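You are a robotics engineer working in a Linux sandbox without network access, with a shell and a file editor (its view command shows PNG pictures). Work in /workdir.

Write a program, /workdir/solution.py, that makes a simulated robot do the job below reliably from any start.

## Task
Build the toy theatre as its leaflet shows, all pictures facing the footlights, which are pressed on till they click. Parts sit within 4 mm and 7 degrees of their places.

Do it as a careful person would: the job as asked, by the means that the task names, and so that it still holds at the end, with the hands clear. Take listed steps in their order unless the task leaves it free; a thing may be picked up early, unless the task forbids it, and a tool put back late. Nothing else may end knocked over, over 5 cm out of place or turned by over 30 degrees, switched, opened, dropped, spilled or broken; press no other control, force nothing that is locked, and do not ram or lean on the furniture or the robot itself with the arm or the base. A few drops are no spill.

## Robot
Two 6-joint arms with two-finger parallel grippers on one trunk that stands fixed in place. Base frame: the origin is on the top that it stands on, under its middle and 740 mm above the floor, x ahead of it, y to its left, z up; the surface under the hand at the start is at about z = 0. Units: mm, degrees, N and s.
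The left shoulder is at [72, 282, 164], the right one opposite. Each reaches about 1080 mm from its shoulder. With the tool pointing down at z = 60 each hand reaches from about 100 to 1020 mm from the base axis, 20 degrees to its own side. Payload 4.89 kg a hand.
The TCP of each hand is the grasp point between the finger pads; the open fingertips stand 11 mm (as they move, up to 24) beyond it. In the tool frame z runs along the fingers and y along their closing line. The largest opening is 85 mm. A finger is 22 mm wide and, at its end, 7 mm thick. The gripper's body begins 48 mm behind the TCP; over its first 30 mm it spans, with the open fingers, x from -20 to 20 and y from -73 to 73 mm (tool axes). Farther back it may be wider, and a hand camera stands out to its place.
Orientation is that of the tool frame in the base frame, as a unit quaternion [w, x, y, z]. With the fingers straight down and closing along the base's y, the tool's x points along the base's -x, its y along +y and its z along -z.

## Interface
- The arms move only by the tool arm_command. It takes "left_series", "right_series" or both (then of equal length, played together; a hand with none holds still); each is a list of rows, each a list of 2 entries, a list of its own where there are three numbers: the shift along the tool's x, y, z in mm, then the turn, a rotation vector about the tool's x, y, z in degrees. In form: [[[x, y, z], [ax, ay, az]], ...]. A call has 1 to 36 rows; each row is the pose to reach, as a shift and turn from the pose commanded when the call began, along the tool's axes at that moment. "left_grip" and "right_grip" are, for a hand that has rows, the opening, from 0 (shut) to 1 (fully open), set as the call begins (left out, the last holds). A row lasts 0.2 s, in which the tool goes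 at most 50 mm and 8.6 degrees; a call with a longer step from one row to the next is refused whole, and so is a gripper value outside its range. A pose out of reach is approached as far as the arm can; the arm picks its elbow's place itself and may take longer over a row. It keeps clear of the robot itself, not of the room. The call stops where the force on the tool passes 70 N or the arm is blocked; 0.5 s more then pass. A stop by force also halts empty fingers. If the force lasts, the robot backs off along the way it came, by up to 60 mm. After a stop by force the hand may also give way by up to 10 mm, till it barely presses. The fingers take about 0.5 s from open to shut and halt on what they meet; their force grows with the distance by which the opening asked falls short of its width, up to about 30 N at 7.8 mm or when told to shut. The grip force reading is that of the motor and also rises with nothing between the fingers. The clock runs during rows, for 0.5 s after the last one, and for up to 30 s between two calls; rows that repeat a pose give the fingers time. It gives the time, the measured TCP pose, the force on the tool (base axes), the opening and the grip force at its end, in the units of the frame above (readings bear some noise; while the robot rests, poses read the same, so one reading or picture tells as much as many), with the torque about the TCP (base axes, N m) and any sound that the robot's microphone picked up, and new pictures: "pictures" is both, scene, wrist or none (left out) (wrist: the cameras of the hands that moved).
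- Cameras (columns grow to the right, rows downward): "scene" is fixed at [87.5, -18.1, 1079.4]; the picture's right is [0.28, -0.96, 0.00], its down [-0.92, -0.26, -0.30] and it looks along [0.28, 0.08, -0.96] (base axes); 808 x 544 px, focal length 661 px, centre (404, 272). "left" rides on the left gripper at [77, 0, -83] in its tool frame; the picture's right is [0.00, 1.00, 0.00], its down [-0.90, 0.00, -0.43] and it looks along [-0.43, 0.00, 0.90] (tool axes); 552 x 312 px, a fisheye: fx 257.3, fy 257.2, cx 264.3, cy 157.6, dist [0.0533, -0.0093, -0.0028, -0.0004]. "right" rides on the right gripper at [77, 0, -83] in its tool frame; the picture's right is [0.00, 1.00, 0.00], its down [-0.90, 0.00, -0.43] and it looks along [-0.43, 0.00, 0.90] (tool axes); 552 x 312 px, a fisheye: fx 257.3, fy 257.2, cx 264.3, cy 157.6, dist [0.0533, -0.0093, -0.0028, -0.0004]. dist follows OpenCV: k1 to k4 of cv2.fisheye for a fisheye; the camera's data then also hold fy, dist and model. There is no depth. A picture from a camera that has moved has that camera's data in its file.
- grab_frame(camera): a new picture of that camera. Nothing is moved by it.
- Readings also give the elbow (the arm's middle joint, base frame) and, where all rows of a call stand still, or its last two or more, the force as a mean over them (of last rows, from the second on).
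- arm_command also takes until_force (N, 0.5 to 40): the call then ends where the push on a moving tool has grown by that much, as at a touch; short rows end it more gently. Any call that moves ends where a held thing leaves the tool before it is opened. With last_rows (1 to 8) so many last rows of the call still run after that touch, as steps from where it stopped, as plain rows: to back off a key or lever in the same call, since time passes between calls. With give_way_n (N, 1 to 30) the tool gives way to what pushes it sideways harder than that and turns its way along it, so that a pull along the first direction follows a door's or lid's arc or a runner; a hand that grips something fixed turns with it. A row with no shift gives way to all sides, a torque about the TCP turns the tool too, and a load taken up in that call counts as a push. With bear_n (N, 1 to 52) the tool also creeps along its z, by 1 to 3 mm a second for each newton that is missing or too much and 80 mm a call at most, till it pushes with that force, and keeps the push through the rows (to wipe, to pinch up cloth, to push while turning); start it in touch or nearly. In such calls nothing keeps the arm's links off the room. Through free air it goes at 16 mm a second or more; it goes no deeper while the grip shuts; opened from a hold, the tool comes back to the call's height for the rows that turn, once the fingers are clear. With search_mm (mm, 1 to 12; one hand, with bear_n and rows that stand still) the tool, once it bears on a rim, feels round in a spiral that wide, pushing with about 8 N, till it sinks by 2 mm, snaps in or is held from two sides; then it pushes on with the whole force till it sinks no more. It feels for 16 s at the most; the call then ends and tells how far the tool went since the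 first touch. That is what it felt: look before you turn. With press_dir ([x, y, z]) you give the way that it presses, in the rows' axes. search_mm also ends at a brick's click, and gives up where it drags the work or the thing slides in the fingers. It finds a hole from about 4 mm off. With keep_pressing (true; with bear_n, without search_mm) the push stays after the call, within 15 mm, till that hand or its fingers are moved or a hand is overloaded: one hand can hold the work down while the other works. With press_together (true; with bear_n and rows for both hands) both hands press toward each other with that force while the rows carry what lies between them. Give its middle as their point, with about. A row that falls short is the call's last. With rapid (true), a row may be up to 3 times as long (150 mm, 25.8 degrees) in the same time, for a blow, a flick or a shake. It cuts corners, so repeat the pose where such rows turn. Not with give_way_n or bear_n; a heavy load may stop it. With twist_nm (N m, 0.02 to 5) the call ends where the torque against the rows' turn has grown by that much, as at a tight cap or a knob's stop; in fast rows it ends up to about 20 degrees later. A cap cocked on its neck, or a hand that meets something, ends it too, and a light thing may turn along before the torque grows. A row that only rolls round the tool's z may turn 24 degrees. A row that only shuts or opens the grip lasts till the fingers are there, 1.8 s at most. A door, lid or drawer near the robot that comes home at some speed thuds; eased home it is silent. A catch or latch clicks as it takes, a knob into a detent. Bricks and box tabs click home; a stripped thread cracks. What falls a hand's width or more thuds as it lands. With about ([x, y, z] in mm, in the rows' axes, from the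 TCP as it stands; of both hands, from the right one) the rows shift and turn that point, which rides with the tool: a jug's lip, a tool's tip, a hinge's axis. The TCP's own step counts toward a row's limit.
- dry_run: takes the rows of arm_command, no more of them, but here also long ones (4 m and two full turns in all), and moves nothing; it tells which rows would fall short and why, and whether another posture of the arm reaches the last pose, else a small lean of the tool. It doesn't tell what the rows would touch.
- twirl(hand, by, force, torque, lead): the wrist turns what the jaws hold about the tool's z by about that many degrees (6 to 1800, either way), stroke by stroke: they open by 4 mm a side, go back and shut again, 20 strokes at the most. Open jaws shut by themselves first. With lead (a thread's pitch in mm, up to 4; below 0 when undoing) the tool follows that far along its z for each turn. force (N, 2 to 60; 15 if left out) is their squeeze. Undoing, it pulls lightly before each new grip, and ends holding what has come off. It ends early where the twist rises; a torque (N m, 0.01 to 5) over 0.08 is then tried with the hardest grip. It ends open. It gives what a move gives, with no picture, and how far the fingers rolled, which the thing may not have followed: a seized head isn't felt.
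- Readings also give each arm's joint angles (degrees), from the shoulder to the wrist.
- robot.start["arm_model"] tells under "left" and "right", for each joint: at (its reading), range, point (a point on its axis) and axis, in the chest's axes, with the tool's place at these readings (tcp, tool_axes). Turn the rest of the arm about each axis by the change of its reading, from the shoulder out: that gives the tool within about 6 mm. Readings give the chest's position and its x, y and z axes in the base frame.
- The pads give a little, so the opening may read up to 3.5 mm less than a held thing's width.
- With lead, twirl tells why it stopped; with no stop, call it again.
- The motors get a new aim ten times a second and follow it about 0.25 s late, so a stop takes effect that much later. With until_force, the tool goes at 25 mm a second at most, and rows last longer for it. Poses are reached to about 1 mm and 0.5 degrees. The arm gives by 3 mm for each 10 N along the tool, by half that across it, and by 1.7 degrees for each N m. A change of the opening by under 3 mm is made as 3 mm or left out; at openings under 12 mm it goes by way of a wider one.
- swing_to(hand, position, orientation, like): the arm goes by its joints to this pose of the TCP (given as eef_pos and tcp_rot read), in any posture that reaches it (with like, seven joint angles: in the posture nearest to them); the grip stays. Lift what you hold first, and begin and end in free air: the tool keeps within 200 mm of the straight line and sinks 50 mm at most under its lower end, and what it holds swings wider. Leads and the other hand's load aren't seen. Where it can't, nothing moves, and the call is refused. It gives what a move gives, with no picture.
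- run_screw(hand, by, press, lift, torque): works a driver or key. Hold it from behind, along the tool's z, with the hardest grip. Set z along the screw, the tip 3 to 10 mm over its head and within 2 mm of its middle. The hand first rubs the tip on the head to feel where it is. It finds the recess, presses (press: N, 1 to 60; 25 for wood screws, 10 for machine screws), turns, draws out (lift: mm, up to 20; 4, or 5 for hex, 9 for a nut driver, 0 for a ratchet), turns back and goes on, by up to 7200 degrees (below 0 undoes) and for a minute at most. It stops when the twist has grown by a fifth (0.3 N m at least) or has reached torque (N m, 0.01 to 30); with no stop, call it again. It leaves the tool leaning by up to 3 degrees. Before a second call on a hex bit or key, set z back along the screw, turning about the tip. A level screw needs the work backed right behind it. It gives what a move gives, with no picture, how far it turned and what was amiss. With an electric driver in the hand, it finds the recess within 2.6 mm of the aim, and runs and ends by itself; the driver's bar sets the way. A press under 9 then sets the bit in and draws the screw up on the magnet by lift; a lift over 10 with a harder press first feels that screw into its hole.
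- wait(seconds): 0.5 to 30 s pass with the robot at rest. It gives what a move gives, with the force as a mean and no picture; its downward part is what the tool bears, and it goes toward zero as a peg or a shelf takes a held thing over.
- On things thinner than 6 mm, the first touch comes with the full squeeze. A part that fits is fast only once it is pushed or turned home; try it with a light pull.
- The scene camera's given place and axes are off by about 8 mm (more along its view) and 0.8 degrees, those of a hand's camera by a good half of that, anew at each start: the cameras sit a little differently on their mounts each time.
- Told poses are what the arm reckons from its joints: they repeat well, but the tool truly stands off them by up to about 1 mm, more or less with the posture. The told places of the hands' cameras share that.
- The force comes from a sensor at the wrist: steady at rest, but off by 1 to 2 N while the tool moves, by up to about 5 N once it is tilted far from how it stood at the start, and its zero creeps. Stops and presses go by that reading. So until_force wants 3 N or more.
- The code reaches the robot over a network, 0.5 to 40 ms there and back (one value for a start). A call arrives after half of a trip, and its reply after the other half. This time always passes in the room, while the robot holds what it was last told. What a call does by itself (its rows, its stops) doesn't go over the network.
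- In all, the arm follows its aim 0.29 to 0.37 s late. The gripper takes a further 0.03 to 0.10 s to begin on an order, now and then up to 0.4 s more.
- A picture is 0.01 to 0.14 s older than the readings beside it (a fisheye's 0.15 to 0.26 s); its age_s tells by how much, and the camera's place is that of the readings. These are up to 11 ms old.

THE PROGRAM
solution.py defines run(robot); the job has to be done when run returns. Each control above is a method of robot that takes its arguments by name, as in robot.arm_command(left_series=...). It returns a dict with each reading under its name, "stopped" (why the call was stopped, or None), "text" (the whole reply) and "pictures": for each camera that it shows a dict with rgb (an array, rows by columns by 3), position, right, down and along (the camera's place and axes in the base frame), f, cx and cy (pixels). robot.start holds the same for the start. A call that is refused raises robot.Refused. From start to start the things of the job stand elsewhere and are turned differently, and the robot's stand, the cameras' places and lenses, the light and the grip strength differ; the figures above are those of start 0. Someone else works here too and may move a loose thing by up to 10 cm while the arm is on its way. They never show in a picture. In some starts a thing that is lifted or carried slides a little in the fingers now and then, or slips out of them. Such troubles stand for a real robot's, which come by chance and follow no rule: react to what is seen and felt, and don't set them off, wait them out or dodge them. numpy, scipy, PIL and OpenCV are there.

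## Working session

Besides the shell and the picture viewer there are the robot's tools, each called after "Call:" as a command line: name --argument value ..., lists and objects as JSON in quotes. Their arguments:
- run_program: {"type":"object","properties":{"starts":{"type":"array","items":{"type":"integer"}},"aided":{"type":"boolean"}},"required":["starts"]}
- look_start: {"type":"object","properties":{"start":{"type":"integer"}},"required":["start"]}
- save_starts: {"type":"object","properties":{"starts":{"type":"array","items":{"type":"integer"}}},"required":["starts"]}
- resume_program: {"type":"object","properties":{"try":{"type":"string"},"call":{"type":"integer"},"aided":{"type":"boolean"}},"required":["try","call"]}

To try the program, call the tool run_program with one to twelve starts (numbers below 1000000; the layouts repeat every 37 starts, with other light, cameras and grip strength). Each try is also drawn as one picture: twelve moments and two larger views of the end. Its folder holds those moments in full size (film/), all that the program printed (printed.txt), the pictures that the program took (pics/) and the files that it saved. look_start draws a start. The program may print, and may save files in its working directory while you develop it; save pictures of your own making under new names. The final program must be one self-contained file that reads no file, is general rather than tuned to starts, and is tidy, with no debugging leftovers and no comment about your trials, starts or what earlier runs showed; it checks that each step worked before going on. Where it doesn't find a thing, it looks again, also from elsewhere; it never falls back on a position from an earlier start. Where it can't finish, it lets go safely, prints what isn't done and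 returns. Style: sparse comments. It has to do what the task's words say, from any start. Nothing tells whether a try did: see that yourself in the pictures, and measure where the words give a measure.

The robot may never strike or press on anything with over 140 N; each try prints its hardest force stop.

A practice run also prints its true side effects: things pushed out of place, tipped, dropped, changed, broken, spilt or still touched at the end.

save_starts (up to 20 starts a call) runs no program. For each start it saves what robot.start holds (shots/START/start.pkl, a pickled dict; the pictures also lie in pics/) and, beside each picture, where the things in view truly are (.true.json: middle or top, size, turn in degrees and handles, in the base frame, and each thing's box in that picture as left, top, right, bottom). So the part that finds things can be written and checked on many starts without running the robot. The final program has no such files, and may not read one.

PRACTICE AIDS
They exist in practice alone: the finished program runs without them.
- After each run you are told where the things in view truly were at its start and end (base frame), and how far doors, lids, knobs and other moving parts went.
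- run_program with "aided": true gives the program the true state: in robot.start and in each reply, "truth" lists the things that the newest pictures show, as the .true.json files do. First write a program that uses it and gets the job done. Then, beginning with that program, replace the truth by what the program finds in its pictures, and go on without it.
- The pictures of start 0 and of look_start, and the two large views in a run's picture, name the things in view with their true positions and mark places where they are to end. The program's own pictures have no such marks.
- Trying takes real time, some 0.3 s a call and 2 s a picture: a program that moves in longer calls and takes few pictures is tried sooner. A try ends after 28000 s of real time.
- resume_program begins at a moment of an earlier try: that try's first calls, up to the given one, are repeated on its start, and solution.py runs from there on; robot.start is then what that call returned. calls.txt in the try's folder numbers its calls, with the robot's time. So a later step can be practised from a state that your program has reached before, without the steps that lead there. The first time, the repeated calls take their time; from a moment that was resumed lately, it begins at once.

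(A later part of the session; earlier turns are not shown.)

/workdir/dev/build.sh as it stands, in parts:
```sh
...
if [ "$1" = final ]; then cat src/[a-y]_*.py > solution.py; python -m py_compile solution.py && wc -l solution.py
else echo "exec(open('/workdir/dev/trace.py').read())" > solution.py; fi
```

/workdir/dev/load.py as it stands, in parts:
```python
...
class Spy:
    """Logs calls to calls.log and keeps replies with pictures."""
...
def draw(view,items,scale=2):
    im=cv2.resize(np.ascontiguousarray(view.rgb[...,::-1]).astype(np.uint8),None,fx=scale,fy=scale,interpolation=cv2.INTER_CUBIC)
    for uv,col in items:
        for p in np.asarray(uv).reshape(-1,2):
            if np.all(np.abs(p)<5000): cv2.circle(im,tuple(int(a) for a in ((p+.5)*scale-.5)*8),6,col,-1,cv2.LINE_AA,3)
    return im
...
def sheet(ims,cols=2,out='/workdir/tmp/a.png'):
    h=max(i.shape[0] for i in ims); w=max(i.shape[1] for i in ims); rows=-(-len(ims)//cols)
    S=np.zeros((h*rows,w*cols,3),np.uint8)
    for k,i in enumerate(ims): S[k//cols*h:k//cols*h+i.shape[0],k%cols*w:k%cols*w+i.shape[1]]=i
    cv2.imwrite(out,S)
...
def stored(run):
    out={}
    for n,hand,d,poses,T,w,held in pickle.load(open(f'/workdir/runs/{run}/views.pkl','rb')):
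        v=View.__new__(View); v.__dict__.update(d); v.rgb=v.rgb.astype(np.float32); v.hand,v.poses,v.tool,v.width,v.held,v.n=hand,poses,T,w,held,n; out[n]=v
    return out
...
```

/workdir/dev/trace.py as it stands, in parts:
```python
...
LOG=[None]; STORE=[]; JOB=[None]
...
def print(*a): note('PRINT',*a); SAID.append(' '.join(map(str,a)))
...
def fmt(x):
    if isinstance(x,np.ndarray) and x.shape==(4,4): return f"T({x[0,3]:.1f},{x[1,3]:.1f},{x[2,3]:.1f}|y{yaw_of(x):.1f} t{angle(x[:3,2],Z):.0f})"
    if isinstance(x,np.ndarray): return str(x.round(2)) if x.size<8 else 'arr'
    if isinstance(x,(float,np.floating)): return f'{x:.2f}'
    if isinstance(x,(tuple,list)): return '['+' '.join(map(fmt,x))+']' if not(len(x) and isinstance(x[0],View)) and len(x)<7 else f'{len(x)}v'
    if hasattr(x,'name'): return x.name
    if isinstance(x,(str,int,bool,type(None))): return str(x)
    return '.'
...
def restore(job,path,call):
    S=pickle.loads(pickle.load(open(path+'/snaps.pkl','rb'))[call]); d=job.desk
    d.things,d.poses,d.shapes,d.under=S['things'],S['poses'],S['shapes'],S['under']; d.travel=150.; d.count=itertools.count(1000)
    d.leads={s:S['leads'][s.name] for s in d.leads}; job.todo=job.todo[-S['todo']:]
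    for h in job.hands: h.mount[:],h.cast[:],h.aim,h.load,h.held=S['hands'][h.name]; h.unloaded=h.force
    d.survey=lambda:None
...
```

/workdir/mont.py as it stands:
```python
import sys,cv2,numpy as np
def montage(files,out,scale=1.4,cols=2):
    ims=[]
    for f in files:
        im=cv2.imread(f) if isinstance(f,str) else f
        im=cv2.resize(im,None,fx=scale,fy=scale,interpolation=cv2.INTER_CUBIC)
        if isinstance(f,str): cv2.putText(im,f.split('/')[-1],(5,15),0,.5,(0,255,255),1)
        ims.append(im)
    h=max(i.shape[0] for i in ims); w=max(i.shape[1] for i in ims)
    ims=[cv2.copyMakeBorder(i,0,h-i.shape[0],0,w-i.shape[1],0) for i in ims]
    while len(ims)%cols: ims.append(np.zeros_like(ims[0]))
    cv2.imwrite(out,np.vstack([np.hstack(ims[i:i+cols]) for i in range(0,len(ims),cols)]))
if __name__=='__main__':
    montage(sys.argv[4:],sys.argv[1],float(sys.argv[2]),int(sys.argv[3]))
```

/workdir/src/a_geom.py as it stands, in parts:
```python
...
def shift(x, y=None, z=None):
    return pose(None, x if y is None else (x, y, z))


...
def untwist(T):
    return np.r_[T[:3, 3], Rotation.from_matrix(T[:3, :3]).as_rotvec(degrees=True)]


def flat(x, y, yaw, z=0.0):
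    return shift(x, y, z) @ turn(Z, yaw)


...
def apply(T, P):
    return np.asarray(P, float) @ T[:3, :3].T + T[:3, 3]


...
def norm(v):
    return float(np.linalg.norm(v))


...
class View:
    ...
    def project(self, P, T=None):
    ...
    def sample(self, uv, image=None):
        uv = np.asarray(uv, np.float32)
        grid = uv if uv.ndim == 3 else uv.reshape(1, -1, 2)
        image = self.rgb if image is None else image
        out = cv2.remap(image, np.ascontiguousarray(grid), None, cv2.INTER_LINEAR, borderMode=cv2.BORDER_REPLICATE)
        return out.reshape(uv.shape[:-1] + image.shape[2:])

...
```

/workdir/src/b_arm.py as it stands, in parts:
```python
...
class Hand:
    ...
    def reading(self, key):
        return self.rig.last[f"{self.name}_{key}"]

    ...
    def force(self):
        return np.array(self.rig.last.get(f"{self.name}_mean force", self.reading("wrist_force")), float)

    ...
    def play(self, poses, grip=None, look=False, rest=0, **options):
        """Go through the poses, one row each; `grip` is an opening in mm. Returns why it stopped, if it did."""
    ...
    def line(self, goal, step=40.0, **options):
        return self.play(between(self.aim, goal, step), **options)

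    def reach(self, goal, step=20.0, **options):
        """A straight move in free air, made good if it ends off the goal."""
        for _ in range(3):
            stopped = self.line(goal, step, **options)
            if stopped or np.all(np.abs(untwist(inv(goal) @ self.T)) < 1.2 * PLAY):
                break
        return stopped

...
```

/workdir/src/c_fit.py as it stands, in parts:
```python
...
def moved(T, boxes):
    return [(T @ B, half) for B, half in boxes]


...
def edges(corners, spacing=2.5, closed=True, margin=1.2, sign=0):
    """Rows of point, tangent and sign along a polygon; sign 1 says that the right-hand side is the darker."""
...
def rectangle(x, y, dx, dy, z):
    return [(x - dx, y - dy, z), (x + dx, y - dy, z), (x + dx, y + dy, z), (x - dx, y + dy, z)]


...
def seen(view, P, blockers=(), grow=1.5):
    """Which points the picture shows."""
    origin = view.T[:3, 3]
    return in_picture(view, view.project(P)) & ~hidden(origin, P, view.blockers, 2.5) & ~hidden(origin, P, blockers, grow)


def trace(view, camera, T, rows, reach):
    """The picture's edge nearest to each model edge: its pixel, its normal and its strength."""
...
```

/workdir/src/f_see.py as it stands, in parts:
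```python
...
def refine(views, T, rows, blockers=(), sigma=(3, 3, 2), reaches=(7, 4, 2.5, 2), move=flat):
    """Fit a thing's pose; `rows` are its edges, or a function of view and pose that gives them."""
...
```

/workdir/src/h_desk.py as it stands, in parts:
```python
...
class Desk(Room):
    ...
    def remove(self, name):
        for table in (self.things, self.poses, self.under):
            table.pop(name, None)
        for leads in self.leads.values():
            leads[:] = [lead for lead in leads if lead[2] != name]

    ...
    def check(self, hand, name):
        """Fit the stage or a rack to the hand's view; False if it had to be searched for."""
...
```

```bash
cd /workdir; awk '/SNAP clock/{f=1} f{print; n++} n>62{exit}' runs/014_start26/calls.log | sed 's/stopped in row.*//; s/_series//' | cut -c1-200; ls runs/014_start26
```

```text
# SNAP clock tower at call 169
170 t391.8 arm_ {'left': '13r [354.1, 15.5, -157.8, 0.0, -0.0, -90.1]'} -> [420.9, 379.9, 299.6] w14.1 F[0.2, -0.3, 0.0] M[0.03, 0.02, -0.02] 
171 t395.4 arm_ {'right': '14r [-49.3, 116.9, 145.1, 0.0, 0.1, -90.4]', 'right_grip': 0.18823529411764706, 'pictures': 'wrist'} -> [449.1, -162.3, 155.5] w16.6 F[-0.1, -0.6, 0.6] M[0.08, -0.04, 0.01] 
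# refine 1v T(355.2,-273.8,0.0|y0.5 t0) => [T(355.6,-273.8,0.0|y0.5 t0) 1.00]
# > take right clock tower T(449.6,-162.9,9.0|y0.5 t0) T(449.6,-162.9,95.0|y-89.5 t180)
172 t396.3 arm_ {'right': '1r [0.1, -0.3, 0.0, -0.1, -0.0, -0.0]'} -> [449.8, -162.5, 155.4] w16.6 F[0.1, -0.4, 0.4] M[0.04, 0.0, 0.02] 
173 t399.6 arm_ {'right': '13r [0.1, 0.0, 60.1, 0.0, 0.0, 0.0]', 'until_force': 8} -> [449.4, -162.8, 95.4] w16.6 F[0.0, -0.2, 0.0] M[0.03, -0.01, 0.01] 
174 t400.4 arm_ {'right': '1r [0.0, -0.0, 0.1, 0.0, 0.0, 0.0]'} -> [449.4, -162.8, 95.4] w16.6 F[0.0, -0.2, 0.4] M[0.03, -0.01, 0.01] 
175 t402.1 arm_ {'right': '4r [0.0, 0.0, 0.0, 0.0, 0.0, 0.0]', 'right_grip': 0.0} -> [449.4, -162.8, 95.5] w2.9 F[0.0, -0.3, 0.3] M[0.02, -0.02, 0.01] 
176 t403.6 arm_ {'right': '4r [-0.0, 0.0, -36.0, 0.0, 0.0, 0.0]'} -> [449.2, -162.5, 131.2] w2.9 F[0.5, -0.4, 0.0] M[0.05, 0.07, 0.0] 
# > insert right clock tower
177 t407.3 arm_ {'right': '14r [-194.8, 65.6, 7.8, 0.0, -0.0, 0.8]', 'pictures': 'wrist'} -> [381.7, 31.3, 123.9] w2.9 F[0.5, -0.4, 0.4] M[0.05, 0.06, 0.02] 
# refine 1v T(346.0,26.4,0.0|y-0.2 t0) => [T(346.7,26.1,0.0|y-0.2 t0) 1.00]
178 t408.2 arm_ {'right': '1r [0.2, -0.7, 2.1, 0.0, 0.0, -0.0]'} -> [382.9, 30.8, 122.0] w2.9 F[0.7, -0.1, 0.3] M[0.01, 0.09, 0.02] 
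179 t412.2 arm_ {'right': '17r [0.1, -0.0, 33.0, 0.0, 0.0, 0.0]', 'until_force': 5} -> [382.7, 30.9, 93.7] w2.9 F[0.3, -0.3, 0.5] M[0.0, 0.09, 0.02] 
#    err [-0.0, -0.1, 0.2, 0.1, 0.0, 0.1]
180 t413.9 arm_ {'right': '4r [0.0, 0.0, 0.0, 0.0, 0.0, 0.0]', 'right_grip': 0.16470588235294117} -> [382.7, 30.9, 93.7] w14.1 F[0.6, -0.1, 0.1] M[0.02, 0.08, 0.02] 
181 t415.6 arm_ {'right': '5r [-0.1, 0.0, -60.4, 0.0, 0.0, 0.0]'} -> [382.5, 31.0, 153.7] w14.1 F[0.3, 0.2, -0.3] M[-0.02, 0.05, 0.0] 
# PRINT clock tower: in place
# SNAP fir tree at call 181
182 t418.8 arm_ {'right': '12r [333.7, -69.2, 0.3, -0.0, 0.1, -0.7]', 'right_grip': 0.18823529411764706, 'pictures': 'wrist'} -> [450.7, -302.8, 152.4] w16.6 F[0.2, -0.1, -0.2] M[0.0, 0.04, 0.01] 
# refine 1v T(355.6,-273.8,0.0|y0.5 t0) => [T(356.2,-275.4,0.0|y0.1 t0) 0.85]
# > take right fir tree T(451.3,-305.3,9.0|y0.1 t0) T(451.3,-305.3,91.0|y-89.9 t180)
183 t419.7 arm_ {'right': '1r [2.4, -0.5, 0.0, -0.0, -0.0, 0.4]'} -> [451.2, -304.9, 152.3] w16.6 F[0.1, -0.3, -0.1] M[0.03, 0.02, 0.01] 
184 t423.0 arm_ {'right': '13r [0.1, 0.0, 61.8, -0.0, -0.0, 0.0]', 'until_force': 8} -> [451.2, -304.8, 90.4] w16.6 F[0.5, -0.3, 0.0] M[0.04, 0.07, 0.03] 
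185 t423.9 arm_ {'right': '1r [0.1, -0.0, -0.1, -0.0, -0.0, 0.0]'} -> [451.3, -305.1, 90.4] w16.6 F[-0.1, -0.3, 0.1] M[0.03, -0.03, 0.02] 
186 t425.5 arm_ {'right': '4r [0.0, 0.0, 0.0, 0.0, 0.0, 0.0]', 'right_grip': 0.0} -> [451.2, -305.6, 90.3] w2.9 F[0.2, -0.5, 0.5] M[0.02, 0.06, 0.01] 
187 t427.0 arm_ {'right': '4r [-0.0, 0.0, -36.0, 0.0, 0.0, 0.0]'} -> [450.8, -305.5, 126.7] w2.9 F[-0.1, -0.3, -0.2] M[0.04, -0.02, -0.01] 
# > insert right fir tree
188 t431.4 arm_ {'right': '17r [-391.1, 68.4, 8.6, 0.1, -0.0, 0.2]', 'pictures': 'wrist'} -> [382.9, 85.3, 119.1] w2.9 F[0.4, 0.1, 0.0] M[-0.02, 0.04, 0.01] 
# refine 1v T(346.7,26.1,0.0|y-0.2 t0) => [T(346.4,26.4,0.0|y-0.3 t0) 1.00]
189 t432.3 arm_ {'right': '1r [-0.2, 0.2, 2.2, 0.0, 0.0, 0.1]'} -> [383.2, 85.3, 117.2] w2.9 F[0.3, 0.1, 0.2] M[-0.01, 0.04, 0.02] 
190 t433.1 arm_ {'right': '1r [-0.1, 0.1, 0.3, 0.0, 0.0, 0.0]'} -> [383.1, 85.2, 117.2] w2.9 F[0.4, 0.0, 0.3] M[-0.01, 0.05, 0.01] 
191 t434.0 arm_ {'right': '1r [-0.2, 0.1, 0.3, 0.0, 0.0, 0.0]'} -> [382.5, 86.3, 116.4] w2.9 F[0.0, -0.2, -0.2] M[0.01, 0.0, 0.01] 
192 t436.6 arm_ {'right': '17r [0.0, -0.0, 32.6, 0.0, 0.0, 0.0]', 'until_force': 5} -> [382.8, 86.0, 102.0] w2.9 F[0.4, -0.3, 0.8] M[0.06, 0.04, 0.01] 
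#    err [-0.2, 0.3, 13.7, 0.2, 0.2, 0.2]
193 t438.2 arm_ {'right': '14r [0.0, -0.0, 20.7, 0.0, 0.0, 0.0]', 'until_force': 10} -> [382.9, 86.1, 101.9] w2.9 F[0.1, 0.1, 1.0] M[0.04, 0.0, 0.01] 
#    err [-0.1, 0.4, 13.6, 0.2, 0.2, 0.2]
194 t455.5 arm_ {'right': '2r [0.0, 0.0, 0.0, 0.0, 0.0, 0.0]', 'bear_n': 8, 'search_mm': 3, 'press_dir': [0.001, -0.001, 1.0]} -> [384.1, 88.4, 100.7] w2.9 F[-3.9, -1.0, 7.3] M[0.09, 0.31, -0.02] the 
#    err [0.8, 2.9, 12.4, 0.2, 0.4, -0.3]
195 t457.1 arm_ {'right': '14r [0.1, -0.1, 20.4, 0.0, 0.0, 0.0]', 'until_force': 12} -> [383.8, 88.7, 100.8] w2.9 F[-1.7, -0.1, 0.9] M[0.05, 0.13, 0.01] 
#    err [0.6, 2.8, 12.5, -0.0, 0.3, -0.8]
196 t458.4 arm_ {'right': '3r [-0.1, 0.1, -17.5, 0.0, 0.0, 0.0]'} -> [384.9, 88.1, 117.8] w2.9 F[0.3, 0.0, -0.3] M[-0.01, 0.03, 0.0] 
197 t459.7 arm_ {'right': '3r [2.5, 1.6, -0.3, 0.4, 0.2, -0.5]', 'pictures': 'wrist'} -> [382.8, 85.3, 118.7] w2.9 F[0.5, -0.3, 0.0] M[0.04, 0.06, 0.0] 
# refine 1v T(346.4,26.4,0.0|y-0.3 t0) => [T(345.7,26.0,0.0|y-0.1 t0) 1.00]
198 t460.6 arm_ {'right': '1r [0.1, -2.6, 2.1, -0.1, -0.0, -0.3]'} -> [385.1, 85.6, 116.7] w2.9 F[0.2, 0.0, 0.1] M[-0.01, 0.02, 0.0] 
199 t463.1 arm_ {'right': '16r [-0.0, 0.1, 31.9, 0.0, 0.0, 0.0]', 'until_force': 3} -> [385.4, 85.6, 101.1] w2.9 F[0.2, -0.3, 1.0] M[0.04, 0.01, 0.02] 
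#    err [4.1, -0.4, 12.8, -0.2, -0.4, 0.0]
200 t464.0 arm_ {'right': '1r [-0.0, -0.0, -4.1, -0.2, -0.1, 0.0]'} -> [385.3, 85.6, 105.0] w2.9 F[0.4, -0.6, -0.2] M[0.07, 0.05, 0.01] 
201 t464.9 arm_ {'right': '1r [-0.0, 3.5, -0.0, -0.1, -0.0, 0.0]'} -> [381.8, 85.8, 105.2] w2.9 F[0.4, -0.2, 0.0] M[0.03, 0.04, 0.02] 
202 t466.5 arm_ {'right': '11r [0.0, -0.0, 21.6, 0.0, 0.0, 0.0]', 'until_force': 5} -> [382.2, 85.8, 100.7] w2.9 F[-0.1, -0.3, 0.6] M[0.06, -0.04, 0.02] 
#    err [0.1, 0.1, 12.6, -0.0, 0.2, 0.0]
203 t468.1 arm_ {'right': '14r [0.0, -0.0, 19.6, 0.0, 0.0, 0.0]', 'until_force': 10} -> [382.3, 85.8, 100.7] w2.9 F[0.2, -0.4, 0.9] M[0.11, 0.01, 0.02] 
#    err [0.2, 0.1, 12.6, -0.0, 0.2, 0.0]
204 t485.4 arm_ {'right': '2r [0.0, 0.0, 0.0, 0.0, 0.0, 0.0]', 'bear_n': 8, 'search_mm': 4, 'press_dir': [0.0, -0.001, 1.0]} -> [382.7, 85.7, 99.4] w3.2 F[-2.6, 2.2, 7.2] M[0.28, 0.23, 0.03] the right
#    err [0.3, 1.1, 11.3, 0.7, 0.4, -1.7]
205 t487.0 arm_ {'right': '13r [0.2, -0.1, 19.3, 0.0, 0.0, 0.0]', 'until_force': 12} -> [382.5, 85.7, 99.5] w2.9 F[-1.5, 0.1, 1.7] M[0.1, 0.11, 0.0] 
#    err [0.5, 0.7, 11.4, 0.5, 0.2, -1.4]
206 t488.4 arm_ {'right': '4r [-0.2, 0.1, -18.6, 0.0, 0.0, 0.0]'} -> [382.5, 84.8, 117.6] w2.9 F[-0.1, -0.2, -0.5] M[0.03, -0.01, -0.01] 
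207 t489.8 arm_ {'right': '3r [-0.3, 0.8, -0.3, 0.2, 0.1, -1.6]', 'pictures': 'wrist'} -> [381.6, 85.3, 117.6] w2.9 F[-0.1, -0.2, 0.0] M[0.01, -0.03, -0.01] 
# refine 1v T(345.7,26.0,0.0|y-0.1 t0) => [T(344.7,24.8,0.0|y0.1 t0) 1.00]
208 t490.7 arm_ {'right': '1r [1.0, -2.3, 1.9, -0.0, -0.0, -0.1]'} -> [383.8, 84.6, 116.7] w2.9 F[-0.1, -0.2, -0.4] M[0.01, -0.03, 0.01] 
209 t493.4 arm_ {'right': '17r [-0.0, 0.0, 32.1, 0.0, 0.0, 0.0]', 'until_force': 3} -> [384.0, 84.8, 100.2] w2.9 F[0.6, -0.1, 0.6] M[0.01, 0.07, 0.02] 
calls.log
calls.txt
film
film.png
pics
printed.txt
snaps.pkl
solution.py
views.pkl
```

```bash
cd /workdir; cat > dev/x4.py <<'E'
exec(open('/workdir/dev/load.py').read())
V=stored('014_start26'); ims=[]
for n,T in ((182,flat(355.6,-273.8,.5)),(182,flat(356.2,-275.4,.1))):
    v=V[n]; ims.append(draw(v,[(v.project(apply(T,BOARD_ROWS[:,:3])),(0,0,255))]))
sheet(ims,1)
E
rm -f tmp/a.png; python dev/x4.py
```

```text
(no output)
```

View /workdir/tmp/a.png

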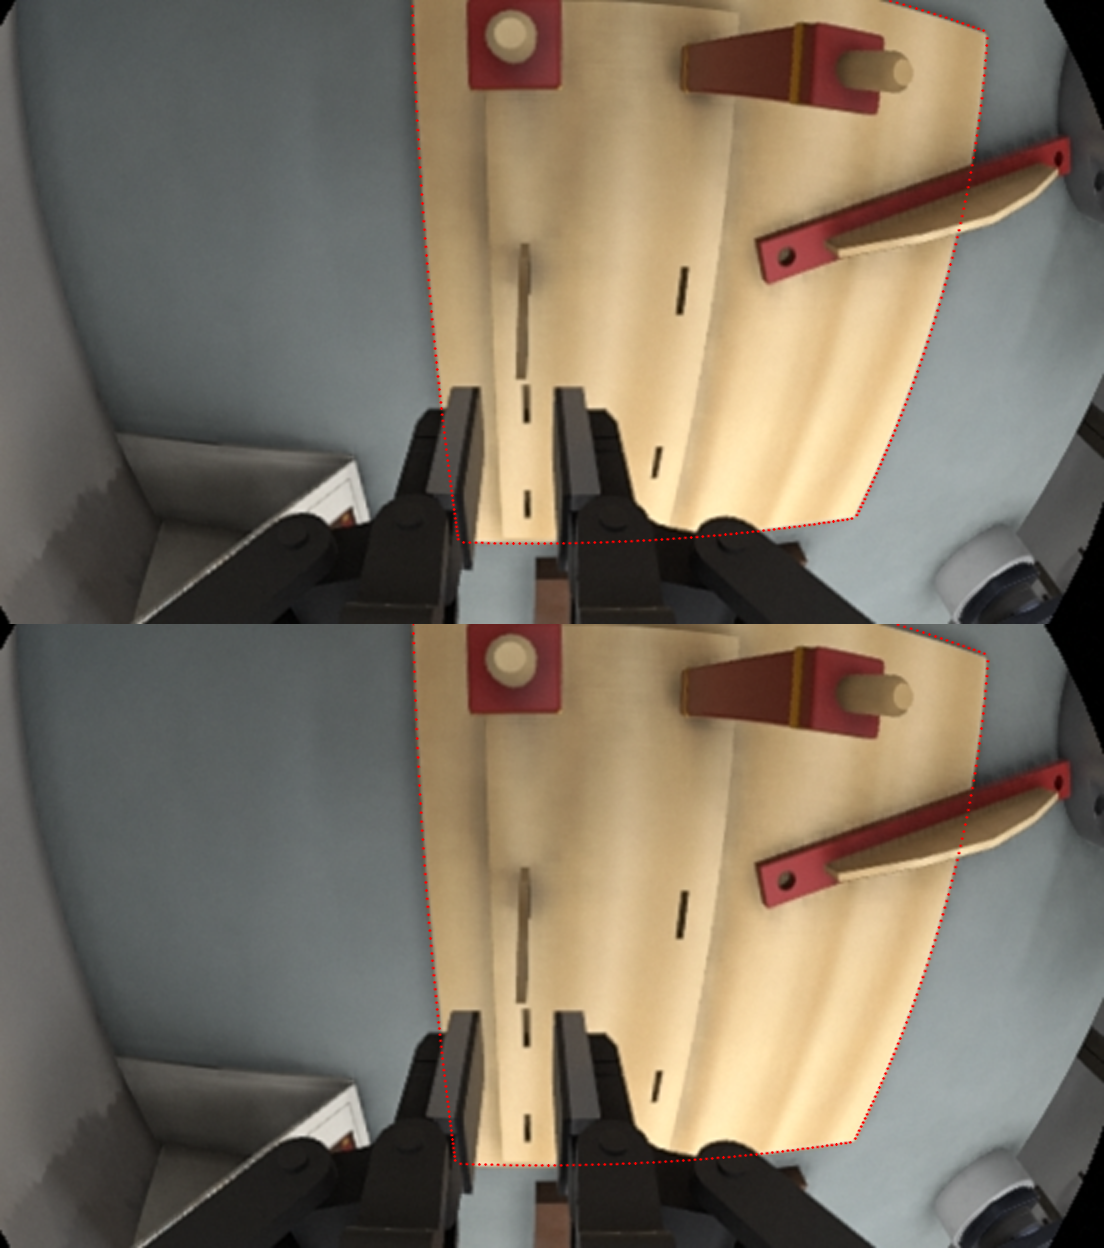

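```bash
cd /workdir; cat > dev/x4.py <<'E'
exec(open('/workdir/dev/load.py').read())
V=stored('014_start15'); W=stored('014_start26'); ims=[]
print(sorted(W))
for v in (V[79],V[85],V[91],W[94],W[148],W[188]): ims.append(draw(v,[],1.5))
sheet(ims,2)
E
rm -f tmp/a.png; python dev/x4.py
```

```text
[3, 4, 6, 7, 8, 9, 10, 12, 13, 14, 15, 18, 19, 20, 21, 24, 25, 26, 36, 37, 38, 45, 53, 54, 55, 66, 67, 68, 74, 81, 88, 95, 102, 107, 113, 122, 128, 135, 141, 149, 155, 161, 171, 177, 182, 188, 197, 207, 218, 229, 236, 246, 255, 265, 271, 281, 291, 301, 307, 316, 325, 335, 341, 350, 359, 369, 375, 384, 393]Traceback (most recent call last):
  File "/workdir/dev/x4.py", line 4, in <module>
    for v in (V[79],V[85],V[91],W[94],W[148],W[188]): ims.append(draw(v,[],1.5))
                                ~^^^^
KeyError: 94
```

View /workdir/tmp/a.png

```text
The path /workdir/tmp/a.png does not exist. Please provide a valid path.
```

```bash
cd /workdir; sed -i 's/W\[94\],W\[148\]/W[95],W[102]/; /print(sorted/d' dev/x4.py; python dev/x4.py
```

```text
(no output)
```

View /workdir/tmp/a.png

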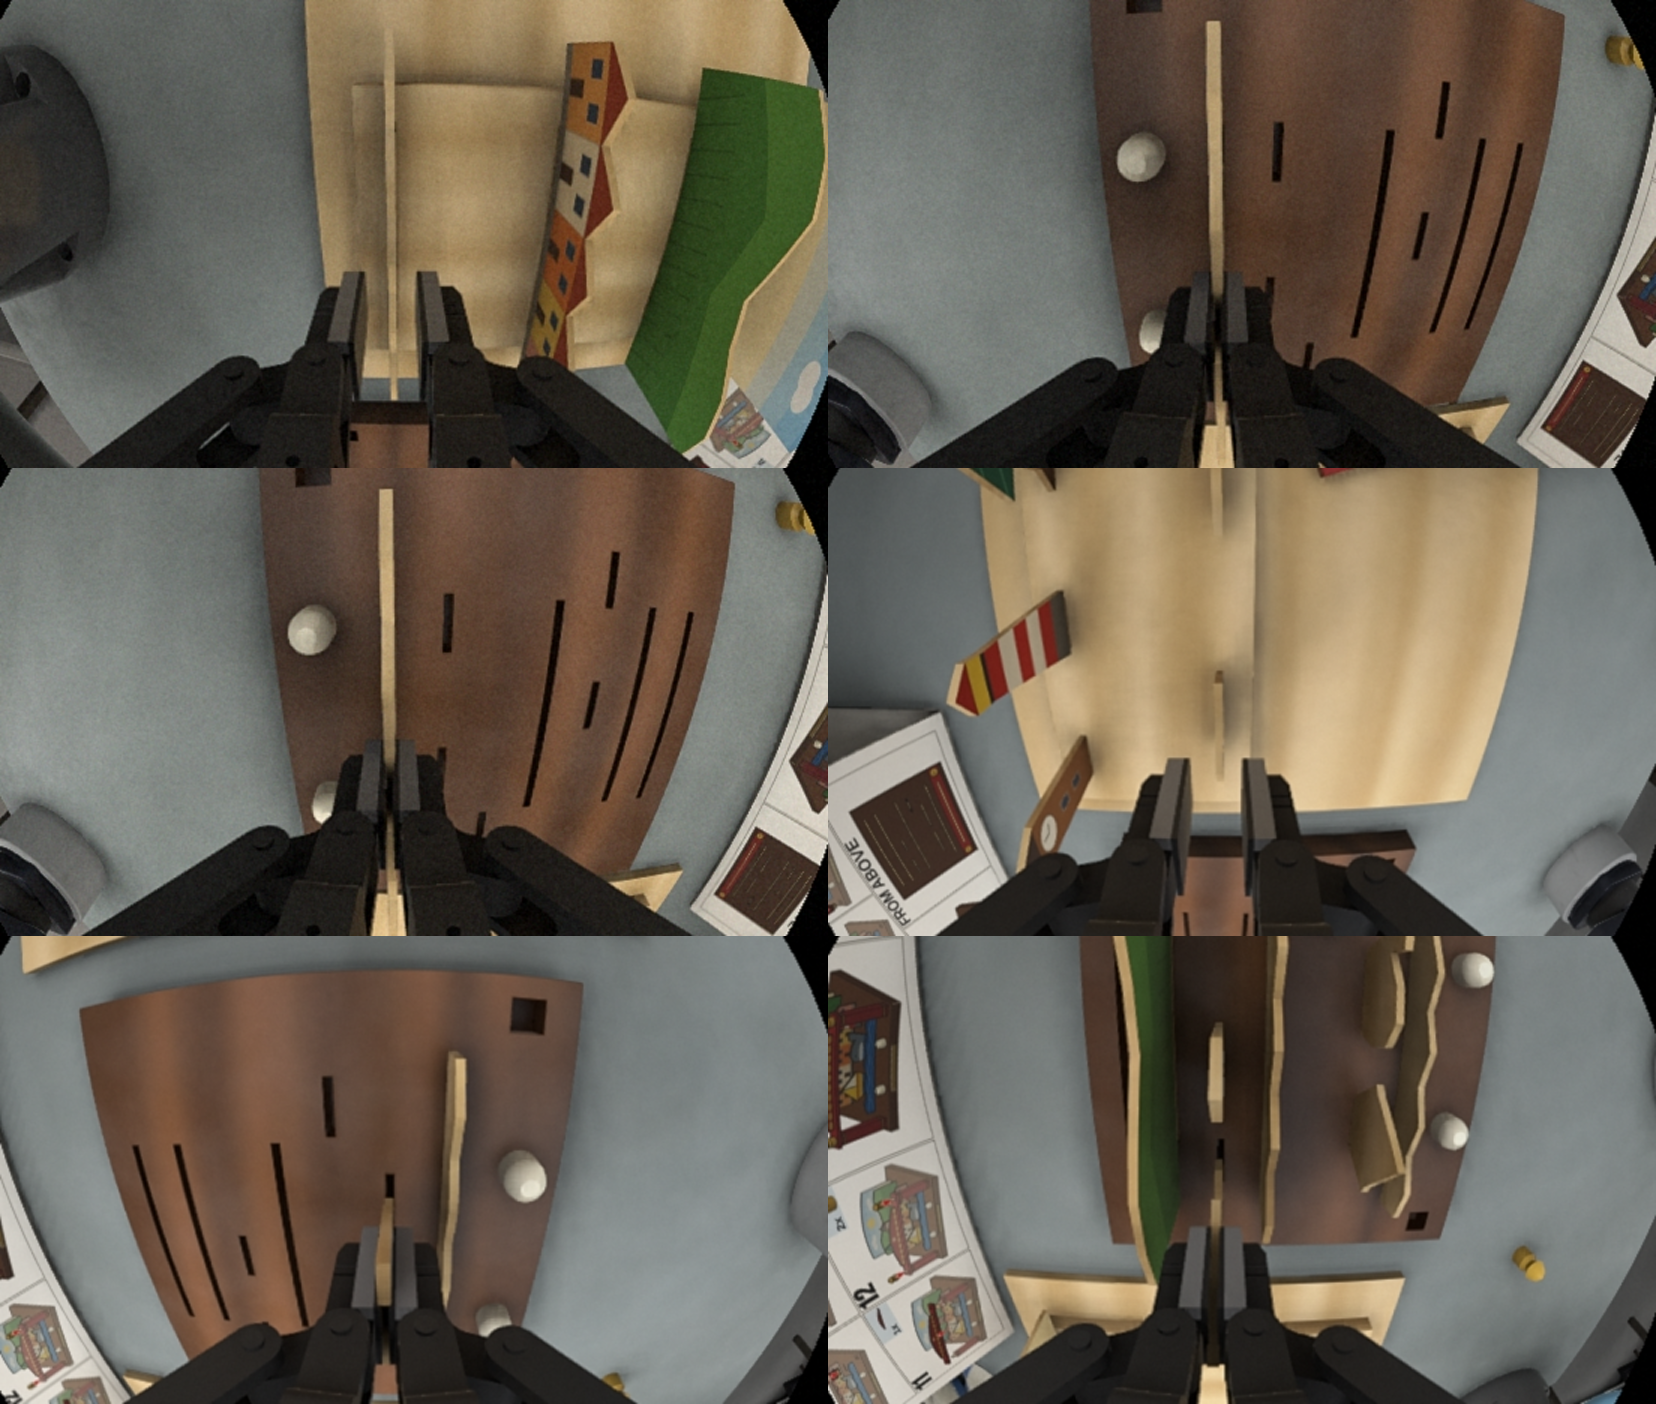

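```bash
cd /workdir; cat > dev/x5.py <<'E'
exec(open('/workdir/dev/load.py').read())
import re
def corner(v,part,T):
    e=apply(inv(T),v.T[:3,3]); P=np.vstack([part.outline,[(part.tab,0),(-part.tab,0)]]); s=np.sign(e[1])
    k=np.argmax((s*(P[:,0]-e[1]))/(e[2]-P[:,1])); return P[k],s
for run in sorted(glob.glob('/workdir/runs/014_start*')):
    V=stored(run.split('/')[-1]); L=open(run+'/calls.log').read().split('\n'); out=[]; done=set()
    for i,l in enumerate(L):
        if l.startswith('# > insert'):
            name=l.split(' ',4)[4]
            if name not in FLATS or name in done: continue
            done.add(name); n=next(int(x.split()[0]) for x in L[i:] if 'pictures' in x); v=V[n]; part=FLATS[name]
            T=v.tool@v.held; (y,z),s=corner(v,part,T)
            ys=np.arange(-6,6.01,.1); prof=v.sample(v.project(apply(T,np.array([[(x,y+s*d,z) for d in ys] for x in(-.6,0,.6)])))).mean((0,2))
            g=prof[:-10]-prof[10:]; d=ys[5:-5][g.argmax()]
            errs=[json.loads(x[8:])[2] for x in L[i:i+14] if x.startswith('#    err')][:2]
            out.append(f"{name[:3]} {s*d:+.1f}({errs[0]:.0f})")
    print(run.split('start')[-1],' '.join(out))
E
python dev/x5.py
```

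```text
0 wav -1.1(11)
1 wav -0.3(11) wha +1.1(11) boa +0.5(11) hou -1.0(-0) lig -0.1(0) hil -0.5(11) clo -1.0(3) fir +0.6(0) sky -0.6(0)
13 wav +0.1(-0) wha +0.6(0) boa +0.5(11) hou +0.2(12) lig +0.1(-0) hil -0.7(11) clo +0.7(-0) fir -0.3(0) sky -0.0(0)
15 wav -0.4(11)
17 wav +0.5(11) wha +0.0(-0) boa +0.4(11) hou -0.7(11) lig +0.1(11) hil -0.8(-0) clo +0.3(-0) fir -0.1(-0) sky -1.3(11)
18 
2 wav +0.6(10) wha -0.1(0) boa +0.5(-0) hou +0.2(0) lig +0.1(0) hil +0.1(0) clo +0.5(-0) fir +0.3(-0) sky +0.3(-0)
26 wav -0.2(10) wha +0.7(0) boa +2.6(13) hou -0.2(10) lig +0.8(11) hil -1.2(17) clo +0.4(0) fir +3.0(14)
33 wav -0.4(15) wha +0.2(10) boa +4.4(10) hou +0.4(11) lig +0.1(11) hil +0.1(0) clo +0.8(-0) fir +4.4(0) sky -0.4(0)
36 wav -0.0(-0) wha -0.2(10) boa +0.6(11) hou +0.1(0) lig +0.5(-0) hil -0.2(0) clo +0.3(0) fir +0.2(-0) sky +0.8(0)
4 wav -2.9(11)
9 wav -0.6(0) wha +0.3(-0) boa +0.8(11) hou -0.5(9) lig +0.4(0) hil -0.3(0) clo +0.2(0) fir +0.3(0) sky -0.2(-0)
```

```bash
cd /workdir; cat > solution.py <<'E'
exec(open('/workdir/dev/trace.py').read())
def run(robot):
    LOG[0]=Spy(robot); job=Job(LOG[0]); restore(job,'/workdir/runs/014_start15',78); d=job.desk; h,R=job.hands; h.aim=h.T; R.aim=R.T
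    v=stored('014_start15')[85]; h.held=v.held; step=job.todo[0]; h.load=moved(h.held,step.part.boxes); d.remove('waves'); d.put('stage',flat(338.6,134.9,-.3))
    at=lambda z,x=0,y=0: d.poses['stage']@step.seat@shift(x,y,z)@inv(h.held)
    err=lambda: untwist(inv(d.poses['stage']@step.seat)@h.T@h.held)[:3].round(1)
    def push(f,row=2.): h.line(shift(0,0,-err()[2]-2-f/2)@h.aim,step=row,until_force=f)
    out=open('out.txt','w')
    def say(*a): out.write(' '.join(map(str,a))+'\n'); out.flush()
    def relook():
        h.line(at(30),look=True); d.check(h,'stage'); say('   stage',fmt(d.poses['stage']))
    for x,y in [(0,-3.5),(0,-2.5),(0,-1.7),(0,-1),(0,0),(0,1),(0,1.7),(0,2.5),(0,3.5),(-3,0),(-2,0),(-1.4,0),(-.7,0),(.7,0),(1.4,0),(2,0),(3,0)]:
        h.reach(at(19,x,y)); F0=h.force; M0=np.array(h.reading('moment')); push(3); e=err(); A=h.aim
        h.play([shift(0,0,-1.2)@A],rest=3); say((x,y),e,(h.force-F0).round(1),(np.array(h.reading('moment'))-M0).round(2),err()[2]); h.line(shift(0,0,19-e[2])@h.aim,step=6)
    relook()
    for x,y in [(0,1),(0,-1),(0,2),(0,-2),(1,0),(-1,0),(1.5,1.5),(-1.5,-1.5),(0,3),(2.5,0)]:
        h.reach(at(19,x,y)); push(3); e=err(); A=h.aim
        rows=[A@shift(r*math.cos(a),r*math.sin(a),0) for r,a in zip(np.r_[np.linspace(.8,2,12),np.linspace(2,0,6)],np.arange(18)*math.pi/3)]
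        h.play(rows,bear_n=4); e2=err(); F=h.force.round(1); push(5); say((x,y),e,'dither',e2,F,'push',err()); h.line(shift(0,0,19-err()[2])@h.aim,step=6); relook()
E
```

```text
(no output)
```

Call:
resume_program --try "014_start15" --call 126

```text
start 15: the program ran to its end; ended at 418 s after 134 calls; force stops 0; side effects: th waves is still touched; picture: runs/017_start15/film.png
truly, at the start (base frame, mm): theatre stage middle [336.0, 134.0, 14.0], turned -90.0 degrees; waves panel middle [291.0, 379.0, 27.0], turned -90.0 degrees; sailing boat figure middle [381.0, -182.0, 44.0], turned -92.0 degrees; whale figure middle [386.0, -82.0, 37.0], turned -92.0 degrees; lighthouse figure middle [454.0, -125.0, 58.0], turned -92.0 degrees; houses panel middle [361.0, 379.0, 41.0], turned -90.0 degrees; fir tree figure middle [451.0, -195.0, 59.0], turned -92.0 degrees; clock tower figure middle [457.0, -55.0, 60.0], turned -92.0 degrees; hills panel middle [431.0, 379.0, 54.0], turned -90.0 degrees; sky panel middle [503.0, 379.0, 68.0], turned -90.0 degrees; pillar middle [377.0, -277.0, 77.0], turned -92.0 degrees; finial middle [463.0, 620.0, 16.0], turned -51.0 degrees; pillar middle [447.0, -280.0, 77.0], turned -92.0 degrees; finial middle [501.0, 243.0, 16.0], turned -52.0 degrees; theatre header middle [344.0, -192.0, 30.0], turned -90.0 degrees; footlight middle [224.0, 369.0, 8.0], turned 168.0 degrees
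truly, at the end (base frame, mm): theatre stage middle [343.0, 135.0, 14.0], turned -90.0 degrees; waves panel middle [291.0, 135.0, 57.0], turned -90.0 degrees; sailing boat figure middle [381.0, -182.0, 44.0], turned -92.0 degrees; whale figure middle [386.0, -82.0, 37.0], turned -92.0 degrees; lighthouse figure middle [454.0, -125.0, 58.0], turned -92.0 degrees; houses panel middle [361.0, 379.0, 41.0], turned -90.0 degrees; fir tree figure middle [451.0, -195.0, 59.0], turned -92.0 degrees; clock tower figure middle [457.0, -55.0, 60.0], turned -92.0 degrees; hills panel middle [431.0, 379.0, 54.0], turned -90.0 degrees; sky panel middle [503.0, 379.0, 68.0], turned -90.0 degrees; pillar middle [377.0, -277.0, 77.0], turned -92.0 degrees; finial middle [463.0, 620.0, 16.0], turned -51.0 degrees; pillar middle [447.0, -280.0, 77.0], turned -92.0 degrees; finial middle [501.0, 243.0, 16.0], turned -52.0 degrees; theatre header middle [344.0, -192.0, 30.0], turned -90.0 degrees; footlight middle [263.0, 175.0, 29.0], turned -96.0 degrees
```

```bash
cd /workdir; cat runs/017_start15/out.txt
```

```text
(0, -3.5) [-0.2 -3.8 12.7] [0.2 0.6 0.7] [-0.13  0.05  0.  ] 12.4
(0, -2.5) [ 0.5 -2.8 12.6] [-1.1 -0.4  4. ] [0.12 0.01 0.04] 12.6
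(0, -1.7) [ 0.3 -1.7 12.5] [0.2 0.8 4. ] [-0.1   0.19  0.03] 12.5
(0, -1) [-0.1 -0.7 11.8] [-0.9  0.4  2.8] [0.05 0.   0.04] 11.7
(0, 0) [-0.1  0.  11.6] [-0.5 -0.2  2.3] [0.13 0.11 0.03] 10.9
(0, 1) [-0.4  1.  11.2] [-0.3  0.2  0.6] [-0.05  0.05 -0.01] 10.1
(0, 1.7) [ 0.2  1.4 11.4] [-0.2 -0.2  3.9] [0.   0.08 0.04] 11.2
(0, 2.5) [-0.1  2.  12. ] [-0.3 -3.   3.1] [0.05 0.   0.  ] 12.1
(0, 3.5) [-0.1  3.5 13.2] [-0.6 -0.9  3.4] [0.12 0.03 0.02] 13.0
(-3, 0) [-2.4  0.5 13. ] [ 2.2 -0.1  1.6] [ 0.06  0.1  -0.03] 12.5
(-2, 0) [-1.6 -0.1 11.4] [ 0.5 -0.3  2.7] [ 0.22  0.06 -0.1 ] 11.3
(-1.4, 0) [-1.4  0.1 11.3] [-0.1  1.   3.5] [-0.04 -0.03 -0.01] 11.1
(-0.7, 0) [-0.4  0.3 10.6] [0.2 1.1 3.4] [-0.1   0.13  0.  ] 10.4
(0.7, 0) [ 0.3 -0.1 11.6] [-2.9 -0.2  4.6] [0.11 0.16 0.03] 11.5
(1.4, 0) [ 2.  -0.5 12.9] [-0.9 -1.   3.4] [ 0.22 -0.05  0.03] 12.7
(2, 0) [ 1.8  0.1 12.8] [ 0.1 -0.4  3.2] [0.11 0.09 0.02] 12.7
(3, 0) [ 3.   0.1 12.6] [-0.2  0.3  3. ] [0.   0.04 0.01] 12.6
   stage T(338.6,135.2,0.0|y-0.3 t0)
(0, 1) [ 0.3  0.5 11.1] dither [0.2 0.2 3.1] [-0.5 -0.2  0.8] push [ 0.4  0.5 -0.2]
   stage T(339.9,135.3,0.0|y-0.3 t0)
(0, -1) [ 0.2 -0.8 11.6] dither [ 0.1 -1.2  3.1] [-0.5  0.9  1. ] push [ 0.4 -1.4 -0.4]
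   stage T(341.0,134.2,0.0|y-0.2 t0)
(0, 2) [ 0.2  1.7 11.8] dither [0.3 2.4 6.4] [ 0.1 -0.2  0.8] push [ 0.5  2.3 -0.2]
   stage T(342.3,135.6,0.0|y-0.3 t0)
(0, -2) [ 0.3 -2.6 12.3] dither [-0.  -2.7 12. ] [-0.7  0.5  4. ] push [-0.4 -2.3 10.9]
   stage T(342.4,135.5,0.0|y-0.3 t0)
(1, 0) [ 1.5 -0.4 14.1] dither [ 1.   0.4 11.9] [-1.5  0.4  1.7] push [ 0.3  0.4 10.1]
   stage T(343.5,135.3,0.0|y-0.4 t0)
(-1, 0) [-0.4 -0.8 12.2] dither [-0.5 -0.8  4.1] [0.4 0.  0.6] push [-0.1 -0.6 -0.6]
   stage T(344.2,134.7,0.0|y-0.6 t0)
(1.5, 1.5) [ 1.5  1.4 12.2] dither [ 2.   1.2 12. ] [0.5 1.5 3.2] push [ 1.9  1.3 12. ]
   stage T(343.8,134.2,0.0|y-0.5 t0)
(-1.5, -1.5) [-1.7 -1.4 11.7] dither [-1.6 -1.7  5.6] [-1.   0.3  0.6] push [-1.7 -1.5 -1. ]
   stage T(342.8,132.7,0.0|y-0.2 t0)
(0, 3) [ 0.3  2.1 11.3] dither [-0.   2.5  6.2] [-0.3  0.3  0.4] push [ 0.1  2.7 -1.1]
   stage T(343.9,135.2,0.0|y-0.4 t0)
(2.5, 0) [ 2.3  0.6 11.7] dither [ 2.7 -0.1 11.8] [-0.6 -0.3  3.8] push [ 2.7 -0.1 11.8]
   stage T(343.9,135.0,0.0|y-0.4 t0)
```

```bash
cd /workdir; cat > dev/x6.py <<'E'
exec(open('/workdir/dev/x5.py').read().split('for run in')[0])
def carried(T,rows): return np.column_stack([apply(T,rows[:,:3]),rows[:,3:6]@T[:3,:3].T,rows[:,6]])
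SL={r:np.vstack([edges(rectangle(*p.stored,1.8,p.tab+.5,BLOCK),3.,sign=-1) for p in FLATS.values() if p.rack==r]) for r in BLOCKS}
ims=[]
for run in sorted(glob.glob('/workdir/runs/014_start*')):
    V=stored(run.split('/')[-1]); L=open(run+'/calls.log').read().split('\n'); out=[]; done=set()
    for i,l in enumerate(L):
        if l.startswith('# > insert'):
            name=l.split(' ',4)[4]
            if name not in FLATS or name in done: continue
            done.add(name); n=next(int(x.split()[0]) for x in L[i:] if 'pictures' in x); v=V[n]; part=FLATS[name]
            T=v.tool@v.held; (y,z),s=corner(v,part,T)
            ys=np.arange(-6,6.01,.1); prof=v.sample(v.project(apply(T,np.array([[(x,y+s*d,z) for d in ys] for x in(-.6,0,.6)])))).mean((0,2))
            g=prof[:-10]-prof[10:]; d=ys[5:-5][g.argmax()]
            w=V[max(k for k in V if k<n)]; R=w.poses[part.rack]
            riders={k:(FLATS[k] if k in FLATS else PILLAR) for k,P in w.poses.items() if (k in FLATS or k.startswith('pillar')) and abs(P[2,3]-9)<.5}
            B={k:moved(w.poses[k],p.boxes) for k,p in riders.items()}; allb=lambda wo=None:[b for k in B if k!=wo for b in B[k]]
            vis=lambda rows,bl: rows[seen(w,apply(R,rows[:,:3]),bl)]
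            r0=vis(BOARD_ROWS,allb()); r1=vis(SL[part.rack],allb())
            r2=[vis(carried(inv(R)@w.poses[k],p.rows(w,w.poses[k])),allb(k)+moved(R,RACK_BOXES[part.rack])) for k,p in riders.items() if k!=name and norm((w.poses[k]-R)[:2,3])<220]
            res=[]
            for rows in (r0,np.vstack([r0,r1,*r2])):
                F,sh=refine([w],R,rows,reaches=(5,3,2,2)); res.append(apply(F,(*part.stored,9)))
            if run.endswith('26') and name in('whale','fir tree','houses','sky') or run.endswith('t4'): ims.append(draw(w,[(w.project(apply(F,rows[:,:3])),(0,0,255))],1.5))
            out.append(f"{name[:3]} {s*d:+.1f}/{res[1][1]-res[0][1]:+.1f},{res[1][0]-res[0][0]:+.1f}({sh:.2f})")
    print(run.split('start')[-1],' '.join(out))
sheet(ims)
E
rm -f tmp/a.png; python dev/x6.py
```

```text
0 wav -1.1/-1.1,-0.6(0.86)
1 wav -0.3/-0.8,-0.6(0.89) wha +1.1/-0.1,-0.3(0.89) boa +0.5/+0.7,-0.5(0.94) hou -1.0/-0.7,-0.1(0.70) lig -0.1/+0.1,+0.1(0.86) hil -0.5/-0.4,-0.1(0.82) clo -1.0/+0.0,+0.1(0.81) fir +0.6/+0.1,+0.3(0.93) sky -0.6/-0.3,+0.6(0.96)
13 wav +0.1/-0.2,-0.1(0.92) wha +0.6/-0.1,+0.1(0.81) boa +0.5/+0.8,+0.0(0.86) hou +0.2/-0.2,-0.0(0.85) lig +0.1/+0.1,+0.2(0.85) hil -0.7/-0.5,+0.0(0.95) clo +0.7/+0.0,+0.0(0.92) fir -0.3/+0.2,+0.1(0.92) sky -0.0/+0.3,+0.4(0.99)
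15 wav -0.4/-0.4,-0.3(0.94)
17 wav +0.5/+0.5,+0.0(0.95) wha +0.0/-0.1,-0.3(0.85) boa +0.4/+0.9,-0.6(0.89) hou -0.7/-0.8,-0.0(0.79) lig +0.1/+0.6,+0.3(0.93) hil -0.8/-0.7,-0.0(0.84) clo +0.3/+0.2,+0.2(0.92) fir -0.1/+0.0,+0.4(0.94) sky -1.3/-0.0,+0.5(1.00)
18 
2 wav +0.6/+0.4,-0.1(0.92) wha -0.1/-0.4,+0.1(0.86) boa +0.5/+0.4,-0.0(0.94) hou +0.2/-0.0,+0.0(0.79) lig +0.1/+0.1,+0.1(0.84) hil +0.1/+0.0,+0.1(0.83) clo +0.5/+0.1,+0.1(0.95) fir +0.3/+0.0,+0.3(0.91) sky +0.3/-0.1,+0.5(0.99)
26 wav -0.2/-0.7,-0.3(0.94) wha +0.7/+0.4,-0.8(0.92) boa +2.6/+2.2,-0.8(0.92) hou -0.2/-0.8,-0.1(0.83) lig +0.8/-0.3,+0.3(0.94) hil -1.2/+0.1,+0.0(0.95) clo +0.4/+0.1,+0.2(1.00) fir +3.0/+4.0,-0.5(0.80)
33 wav -0.4/-0.5,-0.4(0.89) wha +0.2/+0.0,+0.1(0.85) boa +4.4/+0.3,+0.0(0.90) hou +0.4/-0.1,+0.1(0.79) lig +0.1/+0.0,+0.1(0.86) hil +0.1/-0.1,+0.0(0.82) clo +0.8/+0.1,+0.1(0.87) fir +4.4/+0.1,+0.3(0.72) sky -0.4/-0.3,+0.6(0.99)
36 wav -0.0/-0.5,-0.1(0.91) wha -0.2/-0.0,-0.2(0.88) boa +0.6/+0.9,-0.1(0.97) hou +0.1/-0.4,+0.1(0.83) lig +0.5/+0.2,+0.3(0.82) hil -0.2/-0.1,+0.2(0.83) clo +0.3/+0.1,+0.1(0.95) fir +0.2/+0.3,+0.2(0.97) sky +0.8/-0.0,+0.5(0.99)
4 wav -2.9/-1.6,-0.2(0.80)
9 wav -0.6/-0.6,-0.3(0.93) wha +0.3/+0.1,-0.7(0.87) boa +0.8/+1.5,-0.3(0.93) hou -0.5/-0.7,-0.1(0.79) lig +0.4/-0.1,+0.1(0.97) hil -0.3/-0.3,-0.1(0.81) clo +0.2/+0.0,+0.5(1.00) fir +0.3/+1.0,+0.4(0.91) sky -0.2/-0.1,+0.5(0.99)
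```

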